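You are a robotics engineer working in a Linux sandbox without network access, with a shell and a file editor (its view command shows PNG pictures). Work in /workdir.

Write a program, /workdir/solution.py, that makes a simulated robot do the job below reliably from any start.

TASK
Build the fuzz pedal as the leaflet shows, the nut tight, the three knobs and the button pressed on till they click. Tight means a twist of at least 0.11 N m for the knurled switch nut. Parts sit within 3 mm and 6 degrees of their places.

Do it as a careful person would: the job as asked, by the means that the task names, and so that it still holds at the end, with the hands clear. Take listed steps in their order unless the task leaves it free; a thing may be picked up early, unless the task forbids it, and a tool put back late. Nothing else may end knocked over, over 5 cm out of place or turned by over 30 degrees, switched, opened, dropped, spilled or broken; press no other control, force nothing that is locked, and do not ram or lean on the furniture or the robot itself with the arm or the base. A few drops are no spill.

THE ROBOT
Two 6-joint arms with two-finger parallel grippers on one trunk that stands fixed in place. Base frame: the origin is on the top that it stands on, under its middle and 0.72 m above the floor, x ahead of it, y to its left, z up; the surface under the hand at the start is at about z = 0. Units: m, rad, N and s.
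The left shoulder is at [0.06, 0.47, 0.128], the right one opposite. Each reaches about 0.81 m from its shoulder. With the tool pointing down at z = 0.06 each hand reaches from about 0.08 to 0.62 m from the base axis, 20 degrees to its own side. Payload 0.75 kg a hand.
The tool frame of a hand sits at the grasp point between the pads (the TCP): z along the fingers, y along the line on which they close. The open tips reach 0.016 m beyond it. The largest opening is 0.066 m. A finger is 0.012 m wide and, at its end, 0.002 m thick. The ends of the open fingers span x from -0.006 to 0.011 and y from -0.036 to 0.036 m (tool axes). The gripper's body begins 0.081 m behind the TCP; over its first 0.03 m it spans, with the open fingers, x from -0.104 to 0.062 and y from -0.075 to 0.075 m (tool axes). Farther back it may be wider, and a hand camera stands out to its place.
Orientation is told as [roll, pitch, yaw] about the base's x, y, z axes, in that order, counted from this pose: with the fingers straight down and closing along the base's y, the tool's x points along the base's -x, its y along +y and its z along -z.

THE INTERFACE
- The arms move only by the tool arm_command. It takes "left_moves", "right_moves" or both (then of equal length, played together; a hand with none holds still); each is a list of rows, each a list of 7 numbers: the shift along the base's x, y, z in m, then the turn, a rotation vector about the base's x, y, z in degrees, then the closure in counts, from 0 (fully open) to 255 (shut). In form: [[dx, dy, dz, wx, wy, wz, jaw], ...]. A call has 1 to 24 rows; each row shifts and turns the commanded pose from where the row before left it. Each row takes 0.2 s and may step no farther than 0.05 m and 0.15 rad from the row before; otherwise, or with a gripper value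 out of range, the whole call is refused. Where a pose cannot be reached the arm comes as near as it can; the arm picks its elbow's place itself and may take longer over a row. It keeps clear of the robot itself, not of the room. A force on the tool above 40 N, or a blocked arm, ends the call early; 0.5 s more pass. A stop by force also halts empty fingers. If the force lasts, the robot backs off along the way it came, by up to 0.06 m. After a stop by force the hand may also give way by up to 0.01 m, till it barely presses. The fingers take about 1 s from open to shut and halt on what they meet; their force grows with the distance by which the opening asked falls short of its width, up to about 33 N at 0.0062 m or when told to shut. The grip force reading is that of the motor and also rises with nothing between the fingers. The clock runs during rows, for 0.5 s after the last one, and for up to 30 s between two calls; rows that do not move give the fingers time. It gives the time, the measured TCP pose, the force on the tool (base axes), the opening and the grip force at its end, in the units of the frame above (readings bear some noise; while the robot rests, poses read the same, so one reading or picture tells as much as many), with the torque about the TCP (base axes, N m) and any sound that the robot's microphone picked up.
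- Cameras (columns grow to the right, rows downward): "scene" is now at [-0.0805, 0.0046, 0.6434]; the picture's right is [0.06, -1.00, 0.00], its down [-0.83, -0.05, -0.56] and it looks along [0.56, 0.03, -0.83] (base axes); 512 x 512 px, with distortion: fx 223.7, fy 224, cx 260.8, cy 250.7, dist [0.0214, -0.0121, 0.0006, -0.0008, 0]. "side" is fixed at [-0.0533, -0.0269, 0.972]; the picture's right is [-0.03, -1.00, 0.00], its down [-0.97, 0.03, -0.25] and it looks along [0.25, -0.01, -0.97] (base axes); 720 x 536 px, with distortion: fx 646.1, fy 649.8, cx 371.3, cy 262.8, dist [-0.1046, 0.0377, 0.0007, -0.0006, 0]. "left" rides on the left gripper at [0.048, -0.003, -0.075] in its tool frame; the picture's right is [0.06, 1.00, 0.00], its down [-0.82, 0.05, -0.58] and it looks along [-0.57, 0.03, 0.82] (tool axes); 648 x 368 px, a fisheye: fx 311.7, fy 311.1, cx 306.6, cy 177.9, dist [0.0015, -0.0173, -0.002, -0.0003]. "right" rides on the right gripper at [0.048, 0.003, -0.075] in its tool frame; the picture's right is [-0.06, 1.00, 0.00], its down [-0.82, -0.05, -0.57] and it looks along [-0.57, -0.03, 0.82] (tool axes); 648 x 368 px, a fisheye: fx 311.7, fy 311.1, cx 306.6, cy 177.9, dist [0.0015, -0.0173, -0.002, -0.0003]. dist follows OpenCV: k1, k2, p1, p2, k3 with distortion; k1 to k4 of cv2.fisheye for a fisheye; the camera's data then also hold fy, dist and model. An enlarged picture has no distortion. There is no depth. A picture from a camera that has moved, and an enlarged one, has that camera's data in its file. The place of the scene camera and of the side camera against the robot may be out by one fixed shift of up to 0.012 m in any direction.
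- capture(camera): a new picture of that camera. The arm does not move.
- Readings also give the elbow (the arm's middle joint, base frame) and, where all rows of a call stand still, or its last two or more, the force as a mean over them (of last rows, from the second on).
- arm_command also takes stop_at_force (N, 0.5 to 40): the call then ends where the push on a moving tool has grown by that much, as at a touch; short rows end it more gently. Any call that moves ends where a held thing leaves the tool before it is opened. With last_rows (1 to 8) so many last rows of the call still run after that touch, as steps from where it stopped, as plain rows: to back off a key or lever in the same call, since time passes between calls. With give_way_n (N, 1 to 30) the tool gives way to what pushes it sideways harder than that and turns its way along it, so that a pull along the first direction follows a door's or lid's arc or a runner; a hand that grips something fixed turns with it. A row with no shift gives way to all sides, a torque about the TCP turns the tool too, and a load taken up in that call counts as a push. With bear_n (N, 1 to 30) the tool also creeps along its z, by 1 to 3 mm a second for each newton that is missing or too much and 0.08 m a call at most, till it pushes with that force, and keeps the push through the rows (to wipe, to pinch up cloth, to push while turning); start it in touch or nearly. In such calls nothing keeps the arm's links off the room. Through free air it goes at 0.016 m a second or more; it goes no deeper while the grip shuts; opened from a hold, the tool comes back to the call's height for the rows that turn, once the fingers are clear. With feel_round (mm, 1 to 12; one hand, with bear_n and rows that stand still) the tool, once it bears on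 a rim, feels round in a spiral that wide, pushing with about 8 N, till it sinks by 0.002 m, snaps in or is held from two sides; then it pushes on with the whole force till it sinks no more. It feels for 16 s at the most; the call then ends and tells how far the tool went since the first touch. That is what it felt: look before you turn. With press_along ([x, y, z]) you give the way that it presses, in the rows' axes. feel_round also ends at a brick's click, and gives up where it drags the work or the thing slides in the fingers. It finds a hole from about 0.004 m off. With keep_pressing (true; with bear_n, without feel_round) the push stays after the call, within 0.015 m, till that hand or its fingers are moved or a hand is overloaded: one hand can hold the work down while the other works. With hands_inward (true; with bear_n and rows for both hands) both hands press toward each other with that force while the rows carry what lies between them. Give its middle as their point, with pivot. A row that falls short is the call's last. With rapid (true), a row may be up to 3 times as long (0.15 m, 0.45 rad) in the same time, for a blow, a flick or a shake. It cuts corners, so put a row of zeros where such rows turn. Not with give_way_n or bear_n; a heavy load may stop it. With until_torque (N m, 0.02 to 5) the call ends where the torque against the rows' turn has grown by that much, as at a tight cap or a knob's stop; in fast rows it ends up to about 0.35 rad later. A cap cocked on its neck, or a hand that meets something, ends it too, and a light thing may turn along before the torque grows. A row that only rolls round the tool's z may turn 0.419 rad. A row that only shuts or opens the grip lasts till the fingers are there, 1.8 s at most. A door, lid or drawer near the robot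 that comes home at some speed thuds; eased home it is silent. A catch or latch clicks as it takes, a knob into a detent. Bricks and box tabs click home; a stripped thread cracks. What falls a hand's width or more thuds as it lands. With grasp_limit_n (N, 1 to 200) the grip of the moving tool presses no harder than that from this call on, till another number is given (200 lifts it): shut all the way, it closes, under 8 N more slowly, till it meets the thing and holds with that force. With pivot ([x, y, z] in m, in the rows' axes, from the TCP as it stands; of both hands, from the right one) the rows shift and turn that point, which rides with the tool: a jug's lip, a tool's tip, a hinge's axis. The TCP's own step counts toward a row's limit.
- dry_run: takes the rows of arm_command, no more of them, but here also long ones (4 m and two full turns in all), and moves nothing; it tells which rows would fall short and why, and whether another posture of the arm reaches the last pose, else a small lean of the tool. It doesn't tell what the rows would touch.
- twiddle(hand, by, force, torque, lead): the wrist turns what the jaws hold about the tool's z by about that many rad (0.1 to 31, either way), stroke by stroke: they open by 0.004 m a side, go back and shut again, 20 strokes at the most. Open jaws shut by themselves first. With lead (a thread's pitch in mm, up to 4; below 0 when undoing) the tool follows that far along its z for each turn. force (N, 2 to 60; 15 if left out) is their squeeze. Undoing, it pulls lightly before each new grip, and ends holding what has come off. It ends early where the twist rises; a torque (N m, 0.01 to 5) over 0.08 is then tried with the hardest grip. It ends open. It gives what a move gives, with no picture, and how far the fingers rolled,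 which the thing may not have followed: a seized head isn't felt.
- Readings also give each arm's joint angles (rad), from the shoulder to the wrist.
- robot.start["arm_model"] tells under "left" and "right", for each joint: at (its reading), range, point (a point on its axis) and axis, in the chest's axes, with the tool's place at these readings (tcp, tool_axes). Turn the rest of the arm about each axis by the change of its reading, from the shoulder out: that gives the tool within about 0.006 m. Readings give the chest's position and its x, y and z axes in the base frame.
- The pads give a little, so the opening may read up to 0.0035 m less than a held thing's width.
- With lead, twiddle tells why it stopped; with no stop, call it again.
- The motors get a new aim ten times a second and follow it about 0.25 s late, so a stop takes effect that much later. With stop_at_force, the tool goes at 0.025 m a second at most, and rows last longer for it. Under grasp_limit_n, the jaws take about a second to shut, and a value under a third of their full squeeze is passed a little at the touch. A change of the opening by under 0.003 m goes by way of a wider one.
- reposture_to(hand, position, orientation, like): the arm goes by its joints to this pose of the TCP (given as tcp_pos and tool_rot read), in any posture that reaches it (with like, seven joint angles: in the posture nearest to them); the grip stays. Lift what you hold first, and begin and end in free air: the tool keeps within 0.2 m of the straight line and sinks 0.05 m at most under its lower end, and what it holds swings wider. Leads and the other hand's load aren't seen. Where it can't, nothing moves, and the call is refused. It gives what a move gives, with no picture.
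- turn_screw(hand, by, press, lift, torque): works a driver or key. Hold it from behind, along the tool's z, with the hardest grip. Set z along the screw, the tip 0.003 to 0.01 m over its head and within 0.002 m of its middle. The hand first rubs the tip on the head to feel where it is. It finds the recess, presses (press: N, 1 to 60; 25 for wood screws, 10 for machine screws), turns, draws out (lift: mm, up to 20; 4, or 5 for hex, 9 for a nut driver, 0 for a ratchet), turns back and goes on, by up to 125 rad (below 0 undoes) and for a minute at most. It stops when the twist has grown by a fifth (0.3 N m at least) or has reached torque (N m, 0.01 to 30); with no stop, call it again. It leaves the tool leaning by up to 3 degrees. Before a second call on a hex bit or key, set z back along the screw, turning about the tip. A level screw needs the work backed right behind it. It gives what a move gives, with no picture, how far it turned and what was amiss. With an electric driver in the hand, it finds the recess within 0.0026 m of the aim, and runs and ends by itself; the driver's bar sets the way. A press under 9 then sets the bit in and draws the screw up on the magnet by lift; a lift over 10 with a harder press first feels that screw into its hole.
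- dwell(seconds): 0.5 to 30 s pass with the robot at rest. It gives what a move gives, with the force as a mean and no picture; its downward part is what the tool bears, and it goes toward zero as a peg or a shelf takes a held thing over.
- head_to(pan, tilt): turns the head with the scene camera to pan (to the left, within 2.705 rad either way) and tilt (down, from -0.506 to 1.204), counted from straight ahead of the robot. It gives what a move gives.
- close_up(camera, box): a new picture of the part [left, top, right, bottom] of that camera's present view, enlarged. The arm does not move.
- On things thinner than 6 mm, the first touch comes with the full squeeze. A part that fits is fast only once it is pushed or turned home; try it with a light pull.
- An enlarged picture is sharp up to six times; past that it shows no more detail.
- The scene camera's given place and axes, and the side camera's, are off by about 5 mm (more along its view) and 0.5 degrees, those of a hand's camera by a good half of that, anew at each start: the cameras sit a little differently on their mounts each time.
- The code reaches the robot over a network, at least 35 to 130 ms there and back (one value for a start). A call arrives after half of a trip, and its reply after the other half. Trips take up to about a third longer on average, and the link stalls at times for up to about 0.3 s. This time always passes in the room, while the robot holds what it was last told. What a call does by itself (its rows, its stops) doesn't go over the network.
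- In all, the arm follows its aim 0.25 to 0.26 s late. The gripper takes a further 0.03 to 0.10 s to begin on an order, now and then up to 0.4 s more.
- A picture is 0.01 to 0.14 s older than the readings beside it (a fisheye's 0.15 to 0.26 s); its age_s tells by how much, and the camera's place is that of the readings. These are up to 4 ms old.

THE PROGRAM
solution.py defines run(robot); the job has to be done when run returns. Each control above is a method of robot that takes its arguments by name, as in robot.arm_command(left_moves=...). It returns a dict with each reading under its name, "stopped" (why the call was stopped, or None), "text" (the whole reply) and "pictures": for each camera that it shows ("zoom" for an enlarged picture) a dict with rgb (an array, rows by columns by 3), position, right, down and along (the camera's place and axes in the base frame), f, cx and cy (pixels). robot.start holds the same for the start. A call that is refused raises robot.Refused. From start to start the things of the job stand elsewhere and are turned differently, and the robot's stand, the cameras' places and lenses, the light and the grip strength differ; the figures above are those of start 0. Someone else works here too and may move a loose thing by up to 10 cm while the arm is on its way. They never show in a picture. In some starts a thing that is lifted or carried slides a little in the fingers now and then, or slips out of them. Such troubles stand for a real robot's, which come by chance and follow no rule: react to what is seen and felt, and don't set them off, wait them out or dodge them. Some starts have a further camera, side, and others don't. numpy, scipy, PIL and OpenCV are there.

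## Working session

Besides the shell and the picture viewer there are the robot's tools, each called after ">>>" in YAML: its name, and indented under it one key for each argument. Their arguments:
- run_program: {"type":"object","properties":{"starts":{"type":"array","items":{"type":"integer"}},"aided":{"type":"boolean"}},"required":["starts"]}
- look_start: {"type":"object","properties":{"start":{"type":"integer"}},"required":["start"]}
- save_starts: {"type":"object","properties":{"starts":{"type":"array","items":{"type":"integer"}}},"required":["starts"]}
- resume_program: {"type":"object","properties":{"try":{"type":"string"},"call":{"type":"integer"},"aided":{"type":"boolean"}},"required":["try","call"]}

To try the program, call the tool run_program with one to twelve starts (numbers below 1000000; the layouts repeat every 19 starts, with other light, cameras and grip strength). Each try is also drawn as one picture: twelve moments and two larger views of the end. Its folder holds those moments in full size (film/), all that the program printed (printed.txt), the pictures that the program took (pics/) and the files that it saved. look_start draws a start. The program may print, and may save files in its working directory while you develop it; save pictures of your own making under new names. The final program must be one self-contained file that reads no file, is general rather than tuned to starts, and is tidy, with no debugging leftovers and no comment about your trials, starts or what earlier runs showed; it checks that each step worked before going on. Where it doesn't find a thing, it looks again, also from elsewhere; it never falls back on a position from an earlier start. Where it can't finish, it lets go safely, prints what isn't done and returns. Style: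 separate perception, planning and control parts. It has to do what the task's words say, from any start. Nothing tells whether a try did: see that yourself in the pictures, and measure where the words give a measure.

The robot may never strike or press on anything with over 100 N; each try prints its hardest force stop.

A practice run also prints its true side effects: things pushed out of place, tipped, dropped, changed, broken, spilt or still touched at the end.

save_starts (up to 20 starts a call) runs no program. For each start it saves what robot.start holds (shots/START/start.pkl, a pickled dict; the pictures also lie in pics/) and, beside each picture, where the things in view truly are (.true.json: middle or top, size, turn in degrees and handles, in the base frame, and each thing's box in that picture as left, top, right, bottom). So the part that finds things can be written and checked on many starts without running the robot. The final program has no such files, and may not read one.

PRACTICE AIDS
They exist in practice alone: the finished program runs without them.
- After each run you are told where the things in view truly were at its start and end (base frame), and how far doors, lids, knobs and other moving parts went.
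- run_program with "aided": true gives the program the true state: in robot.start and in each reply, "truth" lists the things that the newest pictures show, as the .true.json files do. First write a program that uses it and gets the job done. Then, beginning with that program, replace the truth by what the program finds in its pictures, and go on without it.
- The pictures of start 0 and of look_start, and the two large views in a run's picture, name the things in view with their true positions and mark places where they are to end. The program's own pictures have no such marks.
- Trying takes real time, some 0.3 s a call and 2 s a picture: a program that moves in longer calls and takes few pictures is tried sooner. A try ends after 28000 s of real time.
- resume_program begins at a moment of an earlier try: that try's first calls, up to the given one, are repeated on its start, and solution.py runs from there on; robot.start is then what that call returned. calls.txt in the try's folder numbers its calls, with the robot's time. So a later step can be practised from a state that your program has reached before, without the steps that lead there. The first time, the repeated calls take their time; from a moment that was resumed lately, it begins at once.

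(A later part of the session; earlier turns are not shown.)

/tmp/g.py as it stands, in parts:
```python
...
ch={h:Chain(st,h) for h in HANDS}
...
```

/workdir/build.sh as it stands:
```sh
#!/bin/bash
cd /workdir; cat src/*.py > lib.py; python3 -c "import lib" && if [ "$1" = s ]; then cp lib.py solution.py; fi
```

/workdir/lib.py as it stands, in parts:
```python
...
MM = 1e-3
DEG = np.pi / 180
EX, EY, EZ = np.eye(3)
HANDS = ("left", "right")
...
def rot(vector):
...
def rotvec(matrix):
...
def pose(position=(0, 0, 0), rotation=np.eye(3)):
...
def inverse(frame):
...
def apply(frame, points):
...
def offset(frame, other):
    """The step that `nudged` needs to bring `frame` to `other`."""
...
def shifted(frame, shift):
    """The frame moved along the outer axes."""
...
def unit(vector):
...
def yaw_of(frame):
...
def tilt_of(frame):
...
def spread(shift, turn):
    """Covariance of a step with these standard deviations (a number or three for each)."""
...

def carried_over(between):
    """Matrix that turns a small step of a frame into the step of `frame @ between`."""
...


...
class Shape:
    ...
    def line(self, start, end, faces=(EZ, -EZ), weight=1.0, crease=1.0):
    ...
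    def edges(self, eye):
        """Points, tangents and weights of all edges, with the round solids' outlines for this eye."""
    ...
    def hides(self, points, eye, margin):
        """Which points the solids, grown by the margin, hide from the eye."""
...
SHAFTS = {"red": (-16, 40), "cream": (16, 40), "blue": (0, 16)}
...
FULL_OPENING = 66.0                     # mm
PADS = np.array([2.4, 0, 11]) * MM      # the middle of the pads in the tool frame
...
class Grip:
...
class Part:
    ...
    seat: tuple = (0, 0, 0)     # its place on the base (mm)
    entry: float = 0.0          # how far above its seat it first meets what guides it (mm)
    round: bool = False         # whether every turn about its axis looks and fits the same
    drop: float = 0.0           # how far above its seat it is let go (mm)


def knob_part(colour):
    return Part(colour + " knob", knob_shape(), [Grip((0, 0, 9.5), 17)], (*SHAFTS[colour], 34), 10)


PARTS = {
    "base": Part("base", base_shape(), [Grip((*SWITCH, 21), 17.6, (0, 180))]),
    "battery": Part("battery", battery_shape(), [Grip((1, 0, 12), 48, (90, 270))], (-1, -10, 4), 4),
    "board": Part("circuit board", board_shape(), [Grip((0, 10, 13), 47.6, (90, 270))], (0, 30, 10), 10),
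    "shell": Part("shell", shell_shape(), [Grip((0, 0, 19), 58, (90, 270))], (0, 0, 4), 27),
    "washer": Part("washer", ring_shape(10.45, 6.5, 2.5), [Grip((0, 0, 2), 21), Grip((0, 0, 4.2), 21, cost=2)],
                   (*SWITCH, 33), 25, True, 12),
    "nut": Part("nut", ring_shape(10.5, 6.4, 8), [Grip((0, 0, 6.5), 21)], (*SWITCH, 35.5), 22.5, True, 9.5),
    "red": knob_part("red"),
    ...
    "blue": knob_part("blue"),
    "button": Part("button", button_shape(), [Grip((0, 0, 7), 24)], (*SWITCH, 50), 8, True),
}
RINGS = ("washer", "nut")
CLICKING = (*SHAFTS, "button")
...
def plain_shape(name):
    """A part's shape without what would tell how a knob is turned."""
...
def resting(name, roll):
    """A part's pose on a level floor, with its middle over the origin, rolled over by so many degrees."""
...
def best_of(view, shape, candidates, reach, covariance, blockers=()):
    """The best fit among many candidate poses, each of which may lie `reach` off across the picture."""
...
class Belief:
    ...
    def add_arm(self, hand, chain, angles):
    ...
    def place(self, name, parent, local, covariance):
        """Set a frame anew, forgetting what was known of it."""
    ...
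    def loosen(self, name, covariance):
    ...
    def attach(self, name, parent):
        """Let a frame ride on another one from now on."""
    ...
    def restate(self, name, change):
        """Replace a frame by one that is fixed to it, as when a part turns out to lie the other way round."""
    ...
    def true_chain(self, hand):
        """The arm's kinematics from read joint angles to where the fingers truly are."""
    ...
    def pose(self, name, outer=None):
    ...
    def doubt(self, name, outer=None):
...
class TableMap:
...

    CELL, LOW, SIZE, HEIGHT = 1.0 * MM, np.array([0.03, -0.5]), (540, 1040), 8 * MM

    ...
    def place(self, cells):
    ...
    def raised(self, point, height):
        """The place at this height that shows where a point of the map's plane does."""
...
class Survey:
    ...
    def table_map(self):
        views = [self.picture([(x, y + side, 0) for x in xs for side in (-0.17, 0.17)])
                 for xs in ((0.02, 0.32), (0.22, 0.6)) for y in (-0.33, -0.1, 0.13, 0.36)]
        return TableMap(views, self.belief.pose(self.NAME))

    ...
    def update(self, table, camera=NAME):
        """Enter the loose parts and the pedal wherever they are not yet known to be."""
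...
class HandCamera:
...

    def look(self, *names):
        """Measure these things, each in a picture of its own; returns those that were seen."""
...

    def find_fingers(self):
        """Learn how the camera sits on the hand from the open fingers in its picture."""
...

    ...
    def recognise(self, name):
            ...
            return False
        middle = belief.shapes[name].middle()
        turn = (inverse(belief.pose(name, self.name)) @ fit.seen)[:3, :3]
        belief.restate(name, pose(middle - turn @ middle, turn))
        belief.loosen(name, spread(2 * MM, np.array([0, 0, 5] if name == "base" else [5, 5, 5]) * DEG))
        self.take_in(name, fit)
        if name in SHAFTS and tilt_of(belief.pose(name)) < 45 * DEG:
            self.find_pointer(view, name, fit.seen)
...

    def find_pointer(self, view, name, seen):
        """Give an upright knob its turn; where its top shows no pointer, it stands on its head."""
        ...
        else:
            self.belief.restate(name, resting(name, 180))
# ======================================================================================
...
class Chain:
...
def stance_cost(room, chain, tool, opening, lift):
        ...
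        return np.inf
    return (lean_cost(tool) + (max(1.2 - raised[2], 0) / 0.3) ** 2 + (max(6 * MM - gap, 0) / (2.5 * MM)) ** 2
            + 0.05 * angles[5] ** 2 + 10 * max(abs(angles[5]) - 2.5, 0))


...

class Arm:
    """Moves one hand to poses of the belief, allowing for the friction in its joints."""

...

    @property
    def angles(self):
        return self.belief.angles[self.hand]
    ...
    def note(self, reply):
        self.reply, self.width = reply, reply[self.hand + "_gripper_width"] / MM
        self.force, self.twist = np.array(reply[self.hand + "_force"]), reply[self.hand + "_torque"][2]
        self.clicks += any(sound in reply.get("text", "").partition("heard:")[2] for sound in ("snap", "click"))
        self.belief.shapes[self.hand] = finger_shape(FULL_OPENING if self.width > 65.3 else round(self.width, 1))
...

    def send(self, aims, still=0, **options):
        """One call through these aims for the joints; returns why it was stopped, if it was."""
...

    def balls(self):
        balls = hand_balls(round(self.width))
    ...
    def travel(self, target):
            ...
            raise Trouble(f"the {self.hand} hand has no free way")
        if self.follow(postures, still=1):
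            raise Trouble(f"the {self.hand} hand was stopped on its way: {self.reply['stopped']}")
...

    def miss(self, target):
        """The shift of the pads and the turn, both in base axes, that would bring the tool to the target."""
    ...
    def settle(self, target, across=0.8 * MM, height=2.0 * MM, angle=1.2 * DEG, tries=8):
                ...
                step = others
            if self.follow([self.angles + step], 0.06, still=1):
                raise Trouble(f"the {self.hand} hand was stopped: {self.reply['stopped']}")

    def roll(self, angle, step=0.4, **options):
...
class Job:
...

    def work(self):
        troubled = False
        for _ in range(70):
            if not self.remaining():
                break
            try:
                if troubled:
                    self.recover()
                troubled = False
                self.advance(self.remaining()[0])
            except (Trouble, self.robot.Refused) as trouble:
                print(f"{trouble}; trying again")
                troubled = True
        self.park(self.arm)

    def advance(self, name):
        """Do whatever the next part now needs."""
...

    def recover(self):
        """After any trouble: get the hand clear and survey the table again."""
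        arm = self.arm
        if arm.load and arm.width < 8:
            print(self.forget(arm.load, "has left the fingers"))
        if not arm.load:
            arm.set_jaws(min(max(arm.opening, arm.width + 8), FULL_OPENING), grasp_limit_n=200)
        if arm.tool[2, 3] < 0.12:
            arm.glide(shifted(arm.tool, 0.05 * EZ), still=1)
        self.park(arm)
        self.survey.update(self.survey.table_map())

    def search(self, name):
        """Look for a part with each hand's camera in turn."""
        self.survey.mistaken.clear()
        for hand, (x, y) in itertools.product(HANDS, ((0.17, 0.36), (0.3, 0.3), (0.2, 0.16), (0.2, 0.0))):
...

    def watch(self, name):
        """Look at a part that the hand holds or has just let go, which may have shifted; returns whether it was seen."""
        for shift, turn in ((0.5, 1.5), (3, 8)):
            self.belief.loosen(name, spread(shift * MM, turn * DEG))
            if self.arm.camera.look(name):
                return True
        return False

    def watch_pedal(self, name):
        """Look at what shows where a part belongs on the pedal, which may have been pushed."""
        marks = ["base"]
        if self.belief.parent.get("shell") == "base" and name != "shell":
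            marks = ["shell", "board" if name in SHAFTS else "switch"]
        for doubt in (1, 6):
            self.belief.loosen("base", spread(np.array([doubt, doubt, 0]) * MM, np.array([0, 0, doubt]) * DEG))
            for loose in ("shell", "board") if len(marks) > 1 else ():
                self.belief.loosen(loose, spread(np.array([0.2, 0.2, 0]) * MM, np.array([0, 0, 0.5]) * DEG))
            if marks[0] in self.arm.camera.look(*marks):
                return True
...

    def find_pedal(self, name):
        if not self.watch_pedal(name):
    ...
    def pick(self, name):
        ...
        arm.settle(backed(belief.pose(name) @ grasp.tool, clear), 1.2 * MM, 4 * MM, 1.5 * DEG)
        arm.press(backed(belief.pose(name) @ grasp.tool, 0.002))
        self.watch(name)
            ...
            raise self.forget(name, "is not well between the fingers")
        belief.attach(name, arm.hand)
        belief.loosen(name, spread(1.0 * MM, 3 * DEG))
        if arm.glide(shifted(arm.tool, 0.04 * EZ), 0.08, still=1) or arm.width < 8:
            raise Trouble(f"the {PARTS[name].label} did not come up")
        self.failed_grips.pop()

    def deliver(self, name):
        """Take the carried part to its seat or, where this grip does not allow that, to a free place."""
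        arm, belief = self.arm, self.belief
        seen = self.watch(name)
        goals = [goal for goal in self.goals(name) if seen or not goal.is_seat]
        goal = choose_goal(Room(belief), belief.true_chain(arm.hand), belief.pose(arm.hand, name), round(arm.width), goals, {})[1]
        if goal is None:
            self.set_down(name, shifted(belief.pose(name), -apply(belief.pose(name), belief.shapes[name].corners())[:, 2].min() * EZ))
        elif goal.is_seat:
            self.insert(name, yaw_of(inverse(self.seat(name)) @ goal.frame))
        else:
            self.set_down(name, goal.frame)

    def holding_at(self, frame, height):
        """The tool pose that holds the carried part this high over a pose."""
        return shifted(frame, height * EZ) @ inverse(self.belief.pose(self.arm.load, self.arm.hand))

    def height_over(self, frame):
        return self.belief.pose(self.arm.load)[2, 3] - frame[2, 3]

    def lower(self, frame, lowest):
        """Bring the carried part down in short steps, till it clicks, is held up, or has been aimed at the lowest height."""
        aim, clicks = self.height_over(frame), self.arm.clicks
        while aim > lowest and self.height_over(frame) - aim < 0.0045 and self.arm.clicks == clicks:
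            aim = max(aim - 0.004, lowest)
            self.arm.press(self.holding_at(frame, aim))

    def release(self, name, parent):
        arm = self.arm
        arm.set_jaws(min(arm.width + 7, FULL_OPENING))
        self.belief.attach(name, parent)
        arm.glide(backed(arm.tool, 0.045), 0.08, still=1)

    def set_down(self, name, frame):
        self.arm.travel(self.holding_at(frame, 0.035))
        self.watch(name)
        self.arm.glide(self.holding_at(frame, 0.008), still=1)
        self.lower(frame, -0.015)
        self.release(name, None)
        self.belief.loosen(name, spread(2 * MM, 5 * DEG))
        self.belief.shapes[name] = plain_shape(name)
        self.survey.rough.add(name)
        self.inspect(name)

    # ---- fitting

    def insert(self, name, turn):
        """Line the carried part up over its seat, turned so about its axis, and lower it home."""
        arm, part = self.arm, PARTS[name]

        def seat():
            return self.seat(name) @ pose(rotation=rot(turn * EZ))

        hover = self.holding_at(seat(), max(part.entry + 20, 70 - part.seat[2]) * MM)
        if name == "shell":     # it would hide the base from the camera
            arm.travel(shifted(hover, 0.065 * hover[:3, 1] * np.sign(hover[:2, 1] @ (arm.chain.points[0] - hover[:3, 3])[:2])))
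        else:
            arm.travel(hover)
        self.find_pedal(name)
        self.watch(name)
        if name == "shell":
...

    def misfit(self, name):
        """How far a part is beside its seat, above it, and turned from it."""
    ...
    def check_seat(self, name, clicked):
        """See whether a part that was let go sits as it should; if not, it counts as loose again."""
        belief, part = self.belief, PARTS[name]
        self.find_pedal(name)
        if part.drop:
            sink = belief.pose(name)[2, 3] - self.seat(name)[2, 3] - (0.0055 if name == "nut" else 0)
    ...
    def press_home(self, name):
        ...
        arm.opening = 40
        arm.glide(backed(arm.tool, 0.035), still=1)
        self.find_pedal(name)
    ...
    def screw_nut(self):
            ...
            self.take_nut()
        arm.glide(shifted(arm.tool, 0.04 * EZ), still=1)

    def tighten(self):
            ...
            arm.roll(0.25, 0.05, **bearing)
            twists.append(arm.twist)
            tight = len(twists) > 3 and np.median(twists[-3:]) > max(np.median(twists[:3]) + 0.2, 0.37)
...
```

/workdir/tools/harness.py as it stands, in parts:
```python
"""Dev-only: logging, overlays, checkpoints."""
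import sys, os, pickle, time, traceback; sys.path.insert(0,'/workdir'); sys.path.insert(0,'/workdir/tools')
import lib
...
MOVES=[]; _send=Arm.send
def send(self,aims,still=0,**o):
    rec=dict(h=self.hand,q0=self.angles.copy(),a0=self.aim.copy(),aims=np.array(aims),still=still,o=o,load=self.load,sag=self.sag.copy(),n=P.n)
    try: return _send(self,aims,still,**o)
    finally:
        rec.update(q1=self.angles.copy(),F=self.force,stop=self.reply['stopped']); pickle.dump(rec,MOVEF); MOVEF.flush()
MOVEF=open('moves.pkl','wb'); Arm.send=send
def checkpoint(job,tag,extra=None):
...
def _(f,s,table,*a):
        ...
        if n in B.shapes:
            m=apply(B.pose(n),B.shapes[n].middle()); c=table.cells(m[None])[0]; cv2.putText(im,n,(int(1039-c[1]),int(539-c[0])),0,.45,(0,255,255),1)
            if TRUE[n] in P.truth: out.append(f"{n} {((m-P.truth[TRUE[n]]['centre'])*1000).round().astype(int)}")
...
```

```bash
cd /workdir; cat > /tmp/h.py <<'E'
exec(open('/tmp/g.py').read().split('def sim')[0])
def sim(h,F0,pf=.3,qs=2e-3,rn=2e-3,qf=.02,thr=1e-3,trav=0.01):
    X=np.c_[np.zeros(6),F0]; C=np.array([np.diag([.01**2,(pf*f)**2]) for f in F0]); out=[]
    for m in M:
        if m['h']!=h or not len(m['aims']): continue
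        if m['stop'] or m['o'].get('bear_n'): continue
        q=m['q0'].copy(); sense=np.zeros(6); sag,F=X.T
        for A in m['aims']:
            q2=np.clip(q,A-sag-F,A-sag+F); sense=np.where(q2!=q,np.sign(q2-q),sense); q=q2
        dq=m['q1']-m['q0']; small=np.abs(dq).max()<0.06
        contact=m['F'][2]>6.5
        T,p,a=ch[h].links(m['q1'])
        if small and not contact and np.hypot(*(T[:3,3]-p[0])[:2])>.3:
            J=np.cross(a,T[:3,3]-p).T; e=m['q1']-q; d=J@e; rad=unit((T[:3,3]-p[0])*(1,1,0))
            out.append([*e,d@rad,d@np.cross(EZ,rad),d[2],m['q1'][2]*1e-3])
        C[:,0,0]+=qs**2+(trav*np.abs(dq).max())**2; C[:,1,1]+=(qf*F0)**2
        if not contact:
            lead=m['aims'][-1]-m['q1']
            s=np.where(small,np.sign(dq)*(np.abs(dq)>thr),sense)
            s=np.where(s==0,np.sign(lead-sag)*(np.abs(lead-sag)>F),s)
            for j in np.flatnonzero(s):
                H=np.array([1,s[j]]); K=C[j]@H/(H@C[j]@H+rn**2); X[j]+=K*(lead[j]-H@X[j]); C[j]-=np.outer(K,H@C[j])
    return np.array(out)*1e3,X
F0=np.array([3.5,12,7,3.5,4.5,4])*1e-3
for kw in [dict(pf=1e-6,qf=0),{},dict(qs=1e-3),dict(qs=1e-3,rn=3e-3),dict(qs=3e-3),dict(thr=2e-3),dict(thr=.5e-3),dict(qf=.05),dict(trav=.03)]:
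    for h in HANDS:
        o,X=sim(h,F0,**kw); print(kw,h[0],len(o),np.sqrt((o[:,:9]**2).mean(0)),'F',(X[:,1]*1e3).round(1))
E
python3 /tmp/h.py 022
```

```text
{'pf': 1e-06, 'qf': 0} l 51 [1.91 2.41 3.37 2.58 4.25 3.5  0.65 0.7  1.04] F [ 3.5 12.   7.   3.5  4.5  4. ]
{'pf': 1e-06, 'qf': 0} r 20 [2.42 3.43 6.28 4.35 5.72 5.22 1.19 0.82 2.06] F [ 3.5 12.   7.   3.5  4.5  4. ]
{} l 51 [1.8  2.46 3.32 2.6  4.17 3.67 0.63 0.59 1.08] F [ 2.2 10.2  5.3  2.9  2.7  2.2]
{} r 20 [2.19 4.25 6.42 3.63 6.08 4.81 0.99 0.68 2.18] F [1.3 8.1 5.4 1.5 2.2 0.3]
{'qs': 0.001} l 51 [1.8  2.24 3.27 2.44 4.03 3.62 0.61 0.58 1.03] F [ 2.3 10.8  4.8  2.9  2.7  2.4]
{'qs': 0.001} r 20 [2.1  4.29 6.14 3.45 6.07 4.6  0.95 0.67 2.05] F [1.5 8.1 5.3 1.7 2.2 0.4]
{'qs': 0.001, 'rn': 0.003} l 51 [1.85 2.2  3.29 2.39 3.97 3.6  0.66 0.6  1.04] F [ 2.3 11.2  5.2  3.1  3.2  2.5]
{'qs': 0.001, 'rn': 0.003} r 20 [2.05 4.23 6.05 3.32 5.96 4.41 0.94 0.69 2.02] F [1.6 8.1 5.3 1.7 2.5 0.6]
{'qs': 0.003} l 51 [1.84 2.54 3.41 2.7  4.35 3.7  0.66 0.6  1.08] F [ 2.2 10.   5.7  2.9  2.7  2. ]
{'qs': 0.003} r 20 [2.27 4.27 6.52 3.79 6.05 4.93 0.98 0.7  2.23] F [1.2 8.1 5.5 1.5 2.2 0.3]
{'thr': 0.002} l 51 [1.76 2.28 3.32 2.6  4.19 3.63 0.67 0.59 1.04] F [ 2.6 14.6  6.4  3.   4.1  2.7]
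{'thr': 0.002} r 20 [2.18 4.25 6.25 3.63 5.91 4.7  0.98 0.65 2.08] F [2.1 8.1 6.6 1.6 2.3 1. ]
{'thr': 0.0005} l 51 [2.08 2.33 3.5  2.67 4.06 3.79 0.73 0.65 1.07] F [1.8 9.5 4.4 2.6 2.4 1.7]
{'thr': 0.0005} r 20 [2.5  4.25 6.32 3.63 6.22 4.81 0.86 0.9  2.14] F [1.  8.1 3.8 1.2 1.9 0.3]
{'qf': 0.05} l 51 [1.83 2.32 3.35 2.61 4.25 3.67 0.63 0.59 1.03] F [ 2.2 11.2  5.2  2.8  2.1  1.6]
{'qf': 0.05} r 20 [2.2  4.41 6.39 3.65 6.06 4.84 0.99 0.67 2.23] F [ 1.2  8.1  5.5  1.8  1.9 -0.3]
{'trav': 0.03} l 51 [1.79 2.5  3.42 2.6  4.29 3.55 0.6  0.6  1.08] F [2.4 8.7 4.6 2.7 2.1 2.5]
{'trav': 0.03} r 20 [2.28 3.67 6.41 3.8  6.11 4.97 1.01 0.7  2.12] F [1.3 8.1 5.3 1.6 2.  0.2]
```

```bash
cd /workdir; cat > /tmp/e.py <<'E'
import sys; sys.path.insert(0,'/workdir/tools')
from ed import *
between('src/70_arm.py','class Arm:','    @property\n    def angles','''class Friction:
    """Learns how far each joint rests off its aim: by a sag, and by a drag against its last turn."""

    USUAL = np.array([2.5, 11, 6, 2.8, 3.2, 2.5]) * 1e-3

    def __init__(self):
        self.sag, self.drag = np.zeros(6), self.USUAL.copy()
        self.doubt = np.array([np.diag([0.01, 0.25 * drag]) ** 2 for drag in self.USUAL])

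    def start_afresh(self):
        self.sag = np.zeros(6)
        self.doubt[:, 0, 0] += 0.008 ** 2

    def learn(self, leads, turned, sense):
        """Take in a move: the aims' leads over the joints at its end, their turns, and the way each was last driven."""
        far = np.abs(turned).max()
        self.doubt += np.array([np.diag([1e-6 + (0.015 * far) ** 2, (0.02 * drag) ** 2]) for drag in self.USUAL])
        if far < 0.06:
            sense = np.sign(turned) * (np.abs(turned) > 1e-3)
        stuck = np.sign(leads - self.sag) * (np.abs(leads - self.sag) > self.drag)
        for joint, side in enumerate(np.where(sense == 0, stuck, sense)):
            if side:
                reach = self.doubt[joint] @ (1, side)
                gain = reach / (reach @ (1, side) + 2.5e-3 ** 2)
                change = gain * (leads[joint] - self.sag[joint] - side * self.drag[joint])
                self.sag[joint] += change[0]
                self.drag[joint] = np.clip(self.drag[joint] + change[1], 0.5 * self.USUAL[joint], 2.5 * self.USUAL[joint])
                self.doubt[joint] -= np.outer(gain, reach)


class Arm:
    """Moves one hand to poses of the belief, allowing for the friction in its joints."""

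    SMALLEST = np.array([0.5, 1.5, 1.2, 1.2, 1.5, 1.2]) * 1e-3      # lesser turns of a joint are left out
    TOUCH = 3.0                                                     # N

    def __init__(self, robot, belief, hand):
        self.robot, self.belief, self.hand = robot, belief, hand
        self.chain = Chain(robot.start, hand)
        belief.add_arm(hand, self.chain, self.read_angles(robot.start))
        self.camera = HandCamera(robot, belief, hand)
        self.aim, self.friction = self.angles.copy(), Friction()
        self.opening, self.held_width, self.clicks = FULL_OPENING, 0.0, 0
        self.free_strains = [2.0] * 3       # what the shoulder's torque has read on ways down through free air
        self.note(robot.start)

''')
between('src/70_arm.py','    def send(','    def balls(','''    def strain(self):
        """The torque with which the shoulder bears down, friction included, and its lever."""
        tool, points, axes = self.chain.links(self.angles)
        swing = np.cross(axes[1], tool[:3, 3] - points[1])
        return np.sign(swing[2]) * (swing @ self.force + axes[1] @ self.torque), max(abs(swing[2]), 0.1)

    @property
    def push(self):
        """The force with which the hand presses down on something."""
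        torque, lever = self.strain()
        return (torque - np.median(self.free_strains[-15:])) / lever

    def send(self, aims, still=0, sense=np.zeros(6), **options):
        """One call through these aims for the joints; returns why it was stopped, if it was."""
        jaw = float(np.clip(255 * (1 - self.opening / FULL_OPENING), 0, 255))
        frames, before = [self.chain.forward(angles) for angles in (self.aim, *aims)], self.angles
        rows = [[*(b[:3, 3] - a[:3, 3]).tolist(), *(rotvec(b[:3, :3] @ a[:3, :3].T) / DEG).tolist(), jaw]
                for a, b in zip(frames, frames[1:])] + [[0.0] * 6 + [jaw]] * still
        self.note(self.robot.arm_command(**{self.hand + "_moves": rows}, **options))
        if self.reply["stopped"] or "bear_n" in options:
            self.aim = self.angles.copy()
            self.friction.start_afresh()
        elif len(aims):
            self.aim = aims[-1]
            if sense[1] > 0 and (self.angles - before)[1] > 0.02:
                self.free_strains.append(self.strain()[0])
            if self.push < self.TOUCH or np.abs(self.angles - before).max() > 0.1:
                self.friction.learn(self.aim - self.angles, self.angles - before, sense)
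        return self.reply["stopped"]

    def follow(self, postures, speed=0.18, **options):
        """Go through the postures, starting and stopping gently; returns why it was stopped, if it was."""
        path = np.array([self.angles, *postures])
        frames = [self.chain.forward(angles) for angles in path]
        steps = np.array([offset(a, b) for a, b in zip(frames, frames[1:])])
        rows = np.maximum(np.linalg.norm(steps[:, :3], axis=1) / (0.2 * speed), np.linalg.norm(steps[:, 3:], axis=1) / 0.125)
        along = np.r_[0, np.cumsum(rows + 1e-9)]
        calls, before, sense = int(np.ceil(along[-1] / 19)), self.angles, np.zeros(6)
        for call in range(calls):
            count = int(np.ceil(along[-1] / calls)) + 2 * (along[-1] > 0.5)
            pace = np.minimum(1, np.minimum(np.arange(1, count + 1), np.arange(count, 0, -1)) / 3 + 0.2)
            aims = []
            for mark in (call + np.cumsum(pace) / pace.sum()) * along[-1] / calls:
                angles = np.array([np.interp(mark, along, joint) for joint in path.T])
                turning = np.abs(angles - before) > self.SMALLEST
                sense, before = np.where(turning, np.sign(angles - before), sense), np.where(turning, angles, before)
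                aims.append(angles + self.friction.sag + sense * self.friction.drag)
            if self.send(aims, 2 * (call == calls - 1), sense, **options):
                return self.reply["stopped"]
        return None

    def must(self, stopped):
        if stopped:
            raise Trouble(f"the {self.hand} hand was {stopped}")

''')
between('src/70_arm.py','        if self.follow(postures, still=1):','    def miss(','''        self.must(self.follow(postures))

    def glide(self, target, speed=0.06):
        """Go straight to a tool pose nearby."""
        chain = self.belief.true_chain(self.hand)
        end = chain.solve(target, self.angles)
        postures = None if end is None else chain.line(self.angles, end)
        if postures is None:
            raise Trouble(f"the {self.hand} hand cannot reach")
        self.must(self.follow(postures, speed))

    def ease(self):
        """Stop pressing, without moving."""
        self.send([self.angles + self.friction.sag], still=1)

    def bear(self, force, **options):
        """Press straight down with this force."""
        self.send([], still=10, bear_n=force, press_along=[0, 0, -1], **options)

''')
sub('src/70_arm.py',('''            if self.follow([self.angles + step], 0.06, still=1):
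                raise Trouble(f"the {self.hand} hand was stopped: {self.reply['stopped']}")
''','''            self.must(self.follow([self.angles + step], 0.06))
'''),('''        self.force, self.twist = np.array(reply[self.hand + "_force"]), reply[self.hand + "_torque"][2]
''','''        self.force, self.torque = np.array(reply[self.hand + "_force"]), np.array(reply[self.hand + "_torque"])
'''))
between('src/45_eyes.py','    def look(','    def find_fingers','''    def in_sight(self, name):
        """Whether enough of a thing's edges should show for a fit."""
        seen = self.belief.pose(name, self.name)
        points, _, weights = self.belief.shapes[name].edges(inverse(seen)[:3, 3])
        open_view = ~self.belief.shapes[name].hides(points, inverse(seen)[:3, 3], -0.12 * MM)
        for shape, frame, margin in self.blockers(name):
            open_view &= ~shape.hides(apply(inverse(frame) @ seen, points), inverse(frame)[:3, 3], margin)
        return weights[open_view].sum() > 18

    def look(self, name, slacks=(spread(0, 0),), loose=None):
        """Measure a thing; returns whether it was seen.

        The thing, or the frame `loose` that it rides on, may have moved since the last look:
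        `slacks` are covariances of such a move, tried in turn.
        """
        for slack in slacks if self.in_sight(name) else ():
            self.belief.loosen(loose or name, slack)
            fit = self.fit(self.snap(name), name)
            if fit.score > 0.5 and fit.support > 12 and self.surprise(name, fit) < 40:
                self.take_in(name, fit)
                return True
            self.belief.loosen(loose or name, -slack)
        return False

    def find_swung(self, name):
        """Find a held part again after it has swung far round the line between the pads."""
        belief, shape = self.belief, self.belief.shapes[name]
        view = self.close_up([*(self.centre - 150), *(self.centre + 150)])
        hand, held = belief.pose(self.hand, self.name), belief.pose(name, self.hand)
        candidates = [hand @ pose(PADS, rot(swing * DEG * EY)) @ pose(-PADS) @ held for swing in range(-80, 81, 8)]
        fit = best_of(view, shape, candidates, 0.008, spread(2 * MM, 5 * DEG), self.blockers(name))
        if fit.score > 0.55:
            belief.place(name, self.name, fit.seen, spread(1 * MM, 3 * DEG))
            belief.attach(name, self.hand)
        return fit.score > 0.55 and self.look(name)

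''')
sub('src/45_eyes.py',('''        middle = belief.shapes[name].middle()
        turn = (inverse(belief.pose(name, self.name)) @ fit.seen)[:3, :3]
        belief.restate(name, pose(middle - turn @ middle, turn))
        belief.loosen(name, spread(2 * MM, np.array([0, 0, 5] if name == "base" else [5, 5, 5]) * DEG))
        self.take_in(name, fit)
''','''        self.turn_over(name, (inverse(belief.pose(name, self.name)) @ fit.seen)[:3, :3])
        belief.loosen(name, spread(2 * MM, np.array([0, 0, 5] if name == "base" else [5, 5, 5]) * DEG))
        self.take_in(name, fit)
        if name in RINGS and tilt_of(belief.pose(name)) > 90 * DEG:     # both its faces are alike
            self.turn_over(name, rot(np.pi * EX))
'''),('''    def find_pointer(''','''    def turn_over(self, name, turn):
        middle = self.belief.shapes[name].middle()
        self.belief.restate(name, pose(middle - turn @ middle, turn))

    def find_pointer('''),('self.belief.restate(name, resting(name, 180))','self.turn_over(name, rot(np.pi * EX))'))
sub('src/40_survey.py',('np.array([0.03, -0.5]), (540, 1040)','np.array([-0.07, -0.5]), (640, 1040)'),('> 280))','> 380))'),('((0.02, 0.32), (0.22, 0.6))','((-0.06, 0.3), (0.22, 0.6))'))
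sub('tools/harness.py',('539-c[0]','639-c[0]'),("def send(self,aims,still=0,**o):","def send(self,aims,still=0,sense=np.zeros(6),**o):"),("sag=self.sag.copy()","sag=self.friction.sag.copy(),drag=self.friction.drag.copy()"),("_send(self,aims,still,**o)","_send(self,aims,still,sense,**o)"),("F=self.force,","F=self.force,T=self.torque,push=self.push,"),("MOVEF.flush()","MOVEF.flush()\n        if self.push>2: log(f'   push {self.push:.1f}')"))
sub('src/60_grasps.py',('(max(1.2 - raised[2], 0) / 0.3) ** 2','(max(1.5 - raised[2], 0) / 0.25) ** 2'))
sub('src/25_parts.py',('''    entry: float = 0.0          # how far above its seat it first meets what guides it (mm)
''','''    entries: tuple = ()         # how far above its seat it meets each thing that guides it (mm)
'''),('(*SHAFTS[colour], 34), 10)','(*SHAFTS[colour], 34), (10,))'),('(-1, -10, 4), 4)','(-1, -10, 4), (4,))'),('(0, 30, 10), 10)','(0, 30, 10), (10,))'),
('[Grip((0, 0, 19), 58, (90, 270))], (0, 0, 4), 27)','[Grip((0, -28, 19), 58, (90, 270)), Grip((0, 0, 19), 58, (90, 270), 2)],\n                  (0, 0, 4), (27, 14.5))'),
('33), 25, True, 12)','33), (25,), True, 13)'),('35.5), 22.5, True, 9.5)','35.5), (22.5,), True, 10)'),('50), 8, True)','50), (8,), True)'))
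S='src/80_steps.py'
between(S,'    def work(','    def advance(','''    def work(self):
        troubled, steps = False, 0
        while self.remaining() and steps < 16:
            name = self.remaining()[0]
            try:
                if troubled:
                    self.recover()
                troubled = False
                self.advance(name)
            except (Trouble, self.robot.Refused) as trouble:
                print(f"{trouble}; trying again")
                troubled = True
            steps = 0 if name in self.done else steps + 1
        self.park(self.arm)

''')
between(S,'    def recover(','    def search(','''    def recover(self):
        """After any trouble: get the hand clear and survey the table again."""
        arm = self.arm
        arm.set_jaws(arm.opening, grasp_limit_n=200)
        if arm.load and arm.width < arm.held_width - 5:
            print(self.forget(arm.load, "has left the fingers"))
        if not arm.load:
            arm.set_jaws(min(max(arm.opening, arm.width + 8), FULL_OPENING))
        if arm.tool[2, 3] < 0.12:
            arm.glide(shifted(arm.tool, 0.05 * EZ))
        if not arm.load or "base" not in self.belief.shapes:
            self.park(arm)
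            self.survey.update(self.survey.table_map())

''')
between(S,'    def watch(','    def find_pedal(','''    def watch(self, name):
        """Look at a part that the hand holds, nears or has just let go, which may have shifted; returns whether it was seen."""
        camera = self.arm.camera
        return (camera.look(name, (spread(0.5 * MM, 1.5 * DEG), spread(3 * MM, 8 * DEG)))
                or (name == self.arm.load and camera.find_swung(name)))

    def watch_pedal(self, name):
        """Look at what shows where a part belongs on the pedal, which may have been pushed."""
        belief, camera = self.belief, self.arm.camera
        covered = belief.parent.get("shell") == "base"
        for loose in ("shell", "board") if covered else ():
            belief.loosen(loose, sliding(0.2))
        seen = camera.look("shell" if covered else "board" if name == "shell" else "base", (sliding(1), sliding(6)), "base")
        if covered or name == "shell":
            camera.look("board" if name in SHAFTS else "switch", [sliding(0.2 if seen else 1)], "base")
        return seen

''')
sub('src/10_geometry.py',('def carried_over(','''def sliding(amount):
    """Covariance of a slide over a level surface by about this many millimetres and degrees."""
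    return spread(np.array([amount, amount, 0]) * MM, np.array([0, 0, amount]) * DEG)


def carried_over('''))
sub(S,('arm.press(backed(belief.pose(name) @ grasp.tool, 0.002))','arm.glide(backed(belief.pose(name) @ grasp.tool, 0.002))'),
('''        belief.attach(name, arm.hand)
        belief.loosen(name, spread(1.0 * MM, 3 * DEG))
        if arm.glide(shifted(arm.tool, 0.04 * EZ), 0.08, still=1) or arm.width < 8:
            raise Trouble(f"the {PARTS[name].label} did not come up")
''','''        arm.held_width = arm.width
        belief.attach(name, arm.hand)
        belief.loosen(name, spread(1.0 * MM, 3 * DEG))
        arm.glide(shifted(arm.tool, 0.04 * EZ), 0.08)
'''))
between(S,'    def deliver(','    def holding_at(','''    def deliver(self, name):
        """Take the carried part to its seat or, where this grip does not allow that, to a free place."""
        arm, belief = self.arm, self.belief
        if arm.width < arm.held_width - 5:
            raise Trouble(f"the {PARTS[name].label} is slipping")
        goals = self.goals(name) if self.watch(name) else []
        goal = choose_goal(Room(belief), belief.true_chain(arm.hand), belief.pose(arm.hand, name), round(arm.width), goals, {})[1]
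        if goal is None:
            self.set_down(name, self.as_it_hangs(name))
        elif goal.is_seat:
            self.insert(name, yaw_of(inverse(self.seat(name)) @ goal.frame))
        else:
            self.set_down(name, goal.frame)

    def as_it_hangs(self, name):
        """The pose in which the carried part, or a fingertip, meets the mat at a free place under an upright hand."""
        tool = pose(free_places(self.belief, name, 1)[0].frame[:3, 3], ready_pose(self.arm.hand)[:3, :3])
        lowest = apply(tool, self.arm.balls()[:, :3])[:, 2].min()
        return shifted(tool, -lowest * EZ) @ self.belief.pose(name, self.arm.hand)

''')
between(S,'    def lower(','    def misfit(','''    def lower(self, frame, lowest):
        """Bring the carried part down in short steps, till it is at the lowest height, clicks or is held up."""
        arm, clicks = self.arm, self.arm.clicks
        for _ in range(16):
            height = self.height_over(frame)
            if height < lowest + 1 * MM or arm.clicks > clicks:
                return
            arm.glide(self.holding_at(frame, max(height - 3.5 * MM, lowest - 0.5 * MM)))
            if arm.push > arm.TOUCH and height - self.height_over(frame) < 2 * MM:
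                return

    def release(self, name, parent):
        arm = self.arm
        arm.ease()
        arm.set_jaws(min(arm.width + 7, FULL_OPENING))
        self.belief.attach(name, parent)
        arm.glide(backed(arm.tool, 0.045), 0.08)

    def set_down(self, name, frame):
        self.arm.travel(self.holding_at(frame, 0.035))
        self.watch(name)
        self.arm.glide(self.holding_at(frame, 0.01))
        self.lower(frame, -0.015)
        self.release(name, None)
        self.belief.loosen(name, spread(2 * MM, 5 * DEG))
        self.belief.shapes[name] = plain_shape(name)
        self.survey.rough.add(name)
        self.inspect(name)

    # ---- fitting

    def insert(self, name, turn):
        """Line the carried part up over its seat, turned so about its axis, and lower it home."""
        arm, part = self.arm, PARTS[name]

        def seat():
            return self.seat(name) @ pose(rotation=rot(turn * EZ))

        hover = self.holding_at(seat(), max(part.entries[0] + 20, 70 - part.seat[2]) * MM)
        if name == "shell":     # from straight above it would hide the pedal from the camera
            arm.travel(shifted(hover, 0.075 * hover[:3, 1] * np.sign(hover[:2, 1] @ (arm.chain.points[0] - hover[:3, 3])[:2])))
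        else:
            arm.travel(hover)
        self.find_pedal(name)
        self.watch(name)
        if name == "shell":
            arm.glide(self.holding_at(seat(), 0.064), 0.1)
        clicks = arm.clicks
        for _ in range(4):
            arm.glide(self.holding_at(seat(), (part.entries[0] + 6) * MM))
            for entry in part.entries:
                self.line_up(name, seat, (entry + 4) * MM)
            if self.bring_home(name, seat):
                self.release(name, "base")
                self.check_seat(name, arm.clicks > clicks)
                return
        raise Trouble(f"the {part.label} does not go on")

    def line_up(self, name, seat, height):
        """Hold the carried part this high over its seat, as both are seen from there."""
        self.lower(seat(), height + 1 * MM)
        self.watch_pedal(name)
        if not self.watch(name) or lean_cost(self.holding_at(seat(), 0)) > 4:
            raise Trouble(f"the {PARTS[name].label} has shifted in the fingers")
        if self.arm.push < self.arm.TOUCH:
            self.arm.settle(self.holding_at(seat(), height), 1.0 * MM, 2.5 * MM, 1.0 * DEG, tries=5)

    def bring_home(self, name, seat):
        """Lower the lined-up part, feeling round where it is held up; returns whether it may be let go."""
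        arm, part, clicks = self.arm, PARTS[name], self.arm.clicks
        self.lower(seat(), (part.drop or -8) * MM)
        if part.drop:
            return self.height_over(seat()) < (part.entries[0] - 4) * MM
        if arm.clicks == clicks and self.height_over(seat()) > (5 if name in CLICKING else 2.5) * MM and name != "battery":
            arm.bear(8, feel_round=3)
        if arm.clicks == clicks and name in CLICKING and self.height_over(seat()) < 5 * MM:
            arm.bear(12)
        return arm.clicks > clicks or (self.watch(name) and self.height_over(seat()) < 2.5 * MM)

''')
sub(S,('''        belief, part = self.belief, PARTS[name]
        self.find_pedal(name)
''','''        belief, part = self.belief, PARTS[name]
        self.watch_pedal(name)
'''),('arm.glide(backed(arm.tool, 0.035), still=1)','arm.glide(backed(arm.tool, 0.035))'),('arm.press(','arm.glide('),('0.04 * EZ), still=1)','0.04 * EZ))'),('arm.twist)','arm.torque[2])'))
E
python3 /tmp/e.py && ./build.sh && grep -n "still=1\|\.press(" src/80_steps.py; cat > solution.py <<'E'
import sys; sys.path.insert(0,'/workdir/tools')
from harness import *
def run(robot): dev_run(robot)
E
python3 - <<'E'
import sys,pickle,glob; sys.path.insert(0,'/workdir')
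from lib import *
st=pickle.load(open(glob.glob('/workdir/shots/*/start.pkl')[0],'rb')); c=Chain(st,'left')
for r in (.35,.4,.45,.5,.53,.55): 
    T=pose((.06+r*.3,.47-r*.954,.1),DOWN); q=c.posture(T); T2,p,a=c.links(q); print(r,q.round(2),np.cross(a[1],T2[:3,3]-p[1]).round(2))
c=Chain(st,'right'); T=pose((.2,0,.1),DOWN); q=c.posture(T); T2,p,a=c.links(q); print(q.round(2),np.cross(a[1],T2[:3,3]-p[1]).round(2))
E
```

```text
386:                arm.send([], still=12, bear_n=force)
0.35 [1.27 0.06 1.94 0.   1.14 1.26] [-0.01  0.03 -0.35]
0.4 [1.27 0.21 1.73 0.   1.2  1.26] [-0.01  0.03 -0.4 ]
0.45 [1.27 0.37 1.5  0.   1.28 1.26] [-0.01  0.03 -0.45]
0.5 [1.27 0.54 1.22 0.   1.39 1.26] [-0.01  0.03 -0.5 ]
0.53 [1.27 0.66 1.   0.   1.48 1.26] [-0.01  0.03 -0.53]
0.55 [1.27 0.76 0.82 0.   1.56 1.26] [-0.01  0.03 -0.55]
[1.28 0.5  1.28 0.   1.36 1.28] [-0.01 -0.03 -0.49]
```

```bash
cd /workdir; sed -i 's/(max(1.5 - raised\[2\], 0) \/ 0.25) \*\* 2/(max(1.5 - angles[2], 0) \/ 0.25) ** 2/' src/60_grasps.py; ./build.sh
```

```text
(no output)
```

>>> run_program:
  starts: [7,4]
  aided: true

```text
start 7: the program ran to its end; ended at 724 s after 588 calls; force stops 0; side effects: none; picture: runs/028_start7/film.png
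truly, at the start (base frame, m): pedal base middle [0.178, 0.052, 0.029], turned 90.0 degrees; block battery middle [0.088, 0.135, 0.009], turned -50.0 degrees; circuit board middle [0.408, 0.085, 0.017], turned -43.0 degrees; pedal shell middle [0.386, 0.374, 0.022], turned 46.0 degrees; nylon washer middle [0.26, -0.07, 0.017], turned -90.0 degrees; knurled switch nut middle [0.348, 0.004, 0.004], turned -123.0 degrees; footswitch button middle [0.363, -0.078, 0.011], turned 101.0 degrees; blue pedal knob middle [0.202, -0.136, 0.008], turned 125.0 degrees; red pedal knob middle [0.212, 0.119, 0.008], turned -166.0 degrees; cream pedal knob middle [0.297, -0.262, 0.008], turned 99.0 degrees; boom microphone middle [0.48, -0.12, 0.287], turned 90.0 degrees; knob board middle [0.29, -0.125, 0.008], turned -90.0 degrees; case board middle [0.345, 0.278, 0.008], turned -110.0 degrees; pedal leaflet middle [0.604, 0.03, 0.133], turned -90.0 degrees; pickup leaflet middle [0.604, 0.455, 0.133], turned -90.0 degrees
truly, at the end (base frame, m): pedal base middle [0.233, 0.073, 0.029], turned -28.0 degrees; block battery middle [0.228, 0.065, 0.014], turned -28.0 degrees; circuit board middle [0.247, 0.1, 0.028], turned -28.0 degrees; pedal shell middle [0.233, 0.073, 0.019], turned -28.0 degrees; nylon washer middle [0.215, 0.04, 0.035], turned 150.0 degrees; knurled switch nut middle [0.215, 0.039, 0.04], turned 14.0 degrees; footswitch button middle [0.363, -0.078, 0.011], turned 101.0 degrees; blue pedal knob middle [0.202, -0.136, 0.008], turned 125.0 degrees; red pedal knob middle [0.295, 0.117, 0.008], turned -30.0 degrees; cream pedal knob middle [0.297, -0.262, 0.008], turned 99.0 degrees; case board middle [0.345, 0.278, 0.008], turned -110.0 degrees; pickup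 leaflet middle [0.604, 0.455, 0.133], turned -90.0 degrees; knob board middle [0.29, -0.125, 0.008], turned -90.0 degrees; boom microphone middle [0.48, -0.12, 0.287], turned 90.0 degrees
[68] the left hand was stopped in row 7 (left hand): the held thing left the tool; the commanded pose is now the measured one; trying again
[69] the circuit board has left the fingers
[317] the pedal is not where it was seen; trying again
[369] the pedal is not where it was seen; trying again
[386] the pedal is not where it was seen; trying again
[421] there is no way to take the red knob; trying again
[433] there is no way to take the red knob; trying again
[444] there is no way to take the red knob; trying again
[455] there is no way to take the red knob; trying again
[466] there is no way to take the red knob; trying again
[477] there is no way to take the red knob; trying again
[488] there is no way to take the red knob; trying again
[499] there is no way to take the red knob; trying again
[510] there is no way to take the red knob; trying again
[521] there is no way to take the red knob; trying again
[532] there is no way to take the red knob; trying again
[543] there is no way to take the red knob; trying again
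[554] there is no way to take the red knob; trying again
[565] there is no way to take the red knob; trying again
[576] there is no way to take the red knob; trying again
[587] there is no way to take the red knob; trying again
[588] not done: red knob, cream knob, blue knob, button
calls 588 t 724 real 910

start 4: the program ran to its end; ended at 319 s after 259 calls; force stops 0; side effects: none; picture: runs/028_start4/film.png
truly, at the start (base frame, m): pedal base middle [0.218, 0.029, 0.029], turned -70.0 degrees; block battery middle [0.22, 0.138, 0.014], turned 16.0 degrees; circuit board middle [0.379, 0.333, 0.025], turned -140.0 degrees; pedal shell middle [0.422, 0.018, 0.014], turned -148.0 degrees; nylon washer middle [0.26, -0.12, 0.017], turned -90.0 degrees; knurled switch nut middle [0.229, -0.182, 0.012], turned 142.0 degrees; footswitch button middle [0.232, -0.308, 0.006], turned -144.0 degrees; blue pedal knob middle [0.207, -0.058, 0.008], turned -53.0 degrees; red pedal knob middle [0.48, -0.282, 0.008], turned -13.0 degrees; cream pedal knob middle [0.418, -0.236, 0.008], turned 72.0 degrees; boom microphone middle [0.48, -0.17, 0.287], turned 90.0 degrees; knob board middle [0.29, -0.175, 0.008], turned -90.0 degrees; case board middle [0.323, 0.234, 0.008], turned -92.0 degrees; pedal leaflet middle [0.604, -0.02, 0.133], turned -90.0 degrees; pickup leaflet middle [0.604, 0.405, 0.133], turned -90.0 degrees
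truly, at the end (base frame, m): pedal base middle [0.21, 0.013, 0.029], turned -122.0 degrees; block battery middle [0.203, 0.017, 0.014], turned -122.0 degrees; circuit board middle [0.379, 0.333, 0.025], turned -140.0 degrees; pedal shell middle [0.422, 0.018, 0.014], turned -148.0 degrees; nylon washer middle [0.26, -0.12, 0.017], turned -90.0 degrees; knurled switch nut middle [0.229, -0.182, 0.012], turned 142.0 degrees; footswitch button middle [0.232, -0.308, 0.006], turned -144.0 degrees; blue pedal knob middle [0.207, -0.058, 0.008], turned -53.0 degrees; red pedal knob middle [0.48, -0.282, 0.008], turned -13.0 degrees; cream pedal knob middle [0.418, -0.236, 0.008], turned 72.0 degrees; case board middle [0.323, 0.234, 0.008], turned -92.0 degrees; knob board middle [0.29, -0.175, 0.008], turned -90.0 degrees; pickup leaflet middle [0.604, 0.405, 0.133], turned -90.0 degrees; boom microphone middle [0.48, -0.17, 0.287], turned 90.0 degrees
[51] there is no way to take the battery; trying again
[91] there is no way to take the circuit board; trying again
[104] there is no way to take the circuit board; trying again
[115] there is no way to take the circuit board; trying again
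[126] there is no way to take the circuit board; trying again
[137] there is no way to take the circuit board; trying again
[148] there is no way to take the circuit board; trying again
[159] there is no way to take the circuit board; trying again
[170] there is no way to take the circuit board; trying again
[181] there is no way to take the circuit board; trying again
[192] there is no way to take the circuit board; trying again
[203] there is no way to take the circuit board; trying again
[214] there is no way to take the circuit board; trying again
[225] there is no way to take the circuit board; trying again
[236] there is no way to take the circuit board; trying again
[247] there is no way to take the circuit board; trying again
[258] there is no way to take the circuit board; trying again
[259] not done: circuit board, shell, washer, nut, red knob, cream knob, blue knob, button
calls 259 t 319 real 442
```

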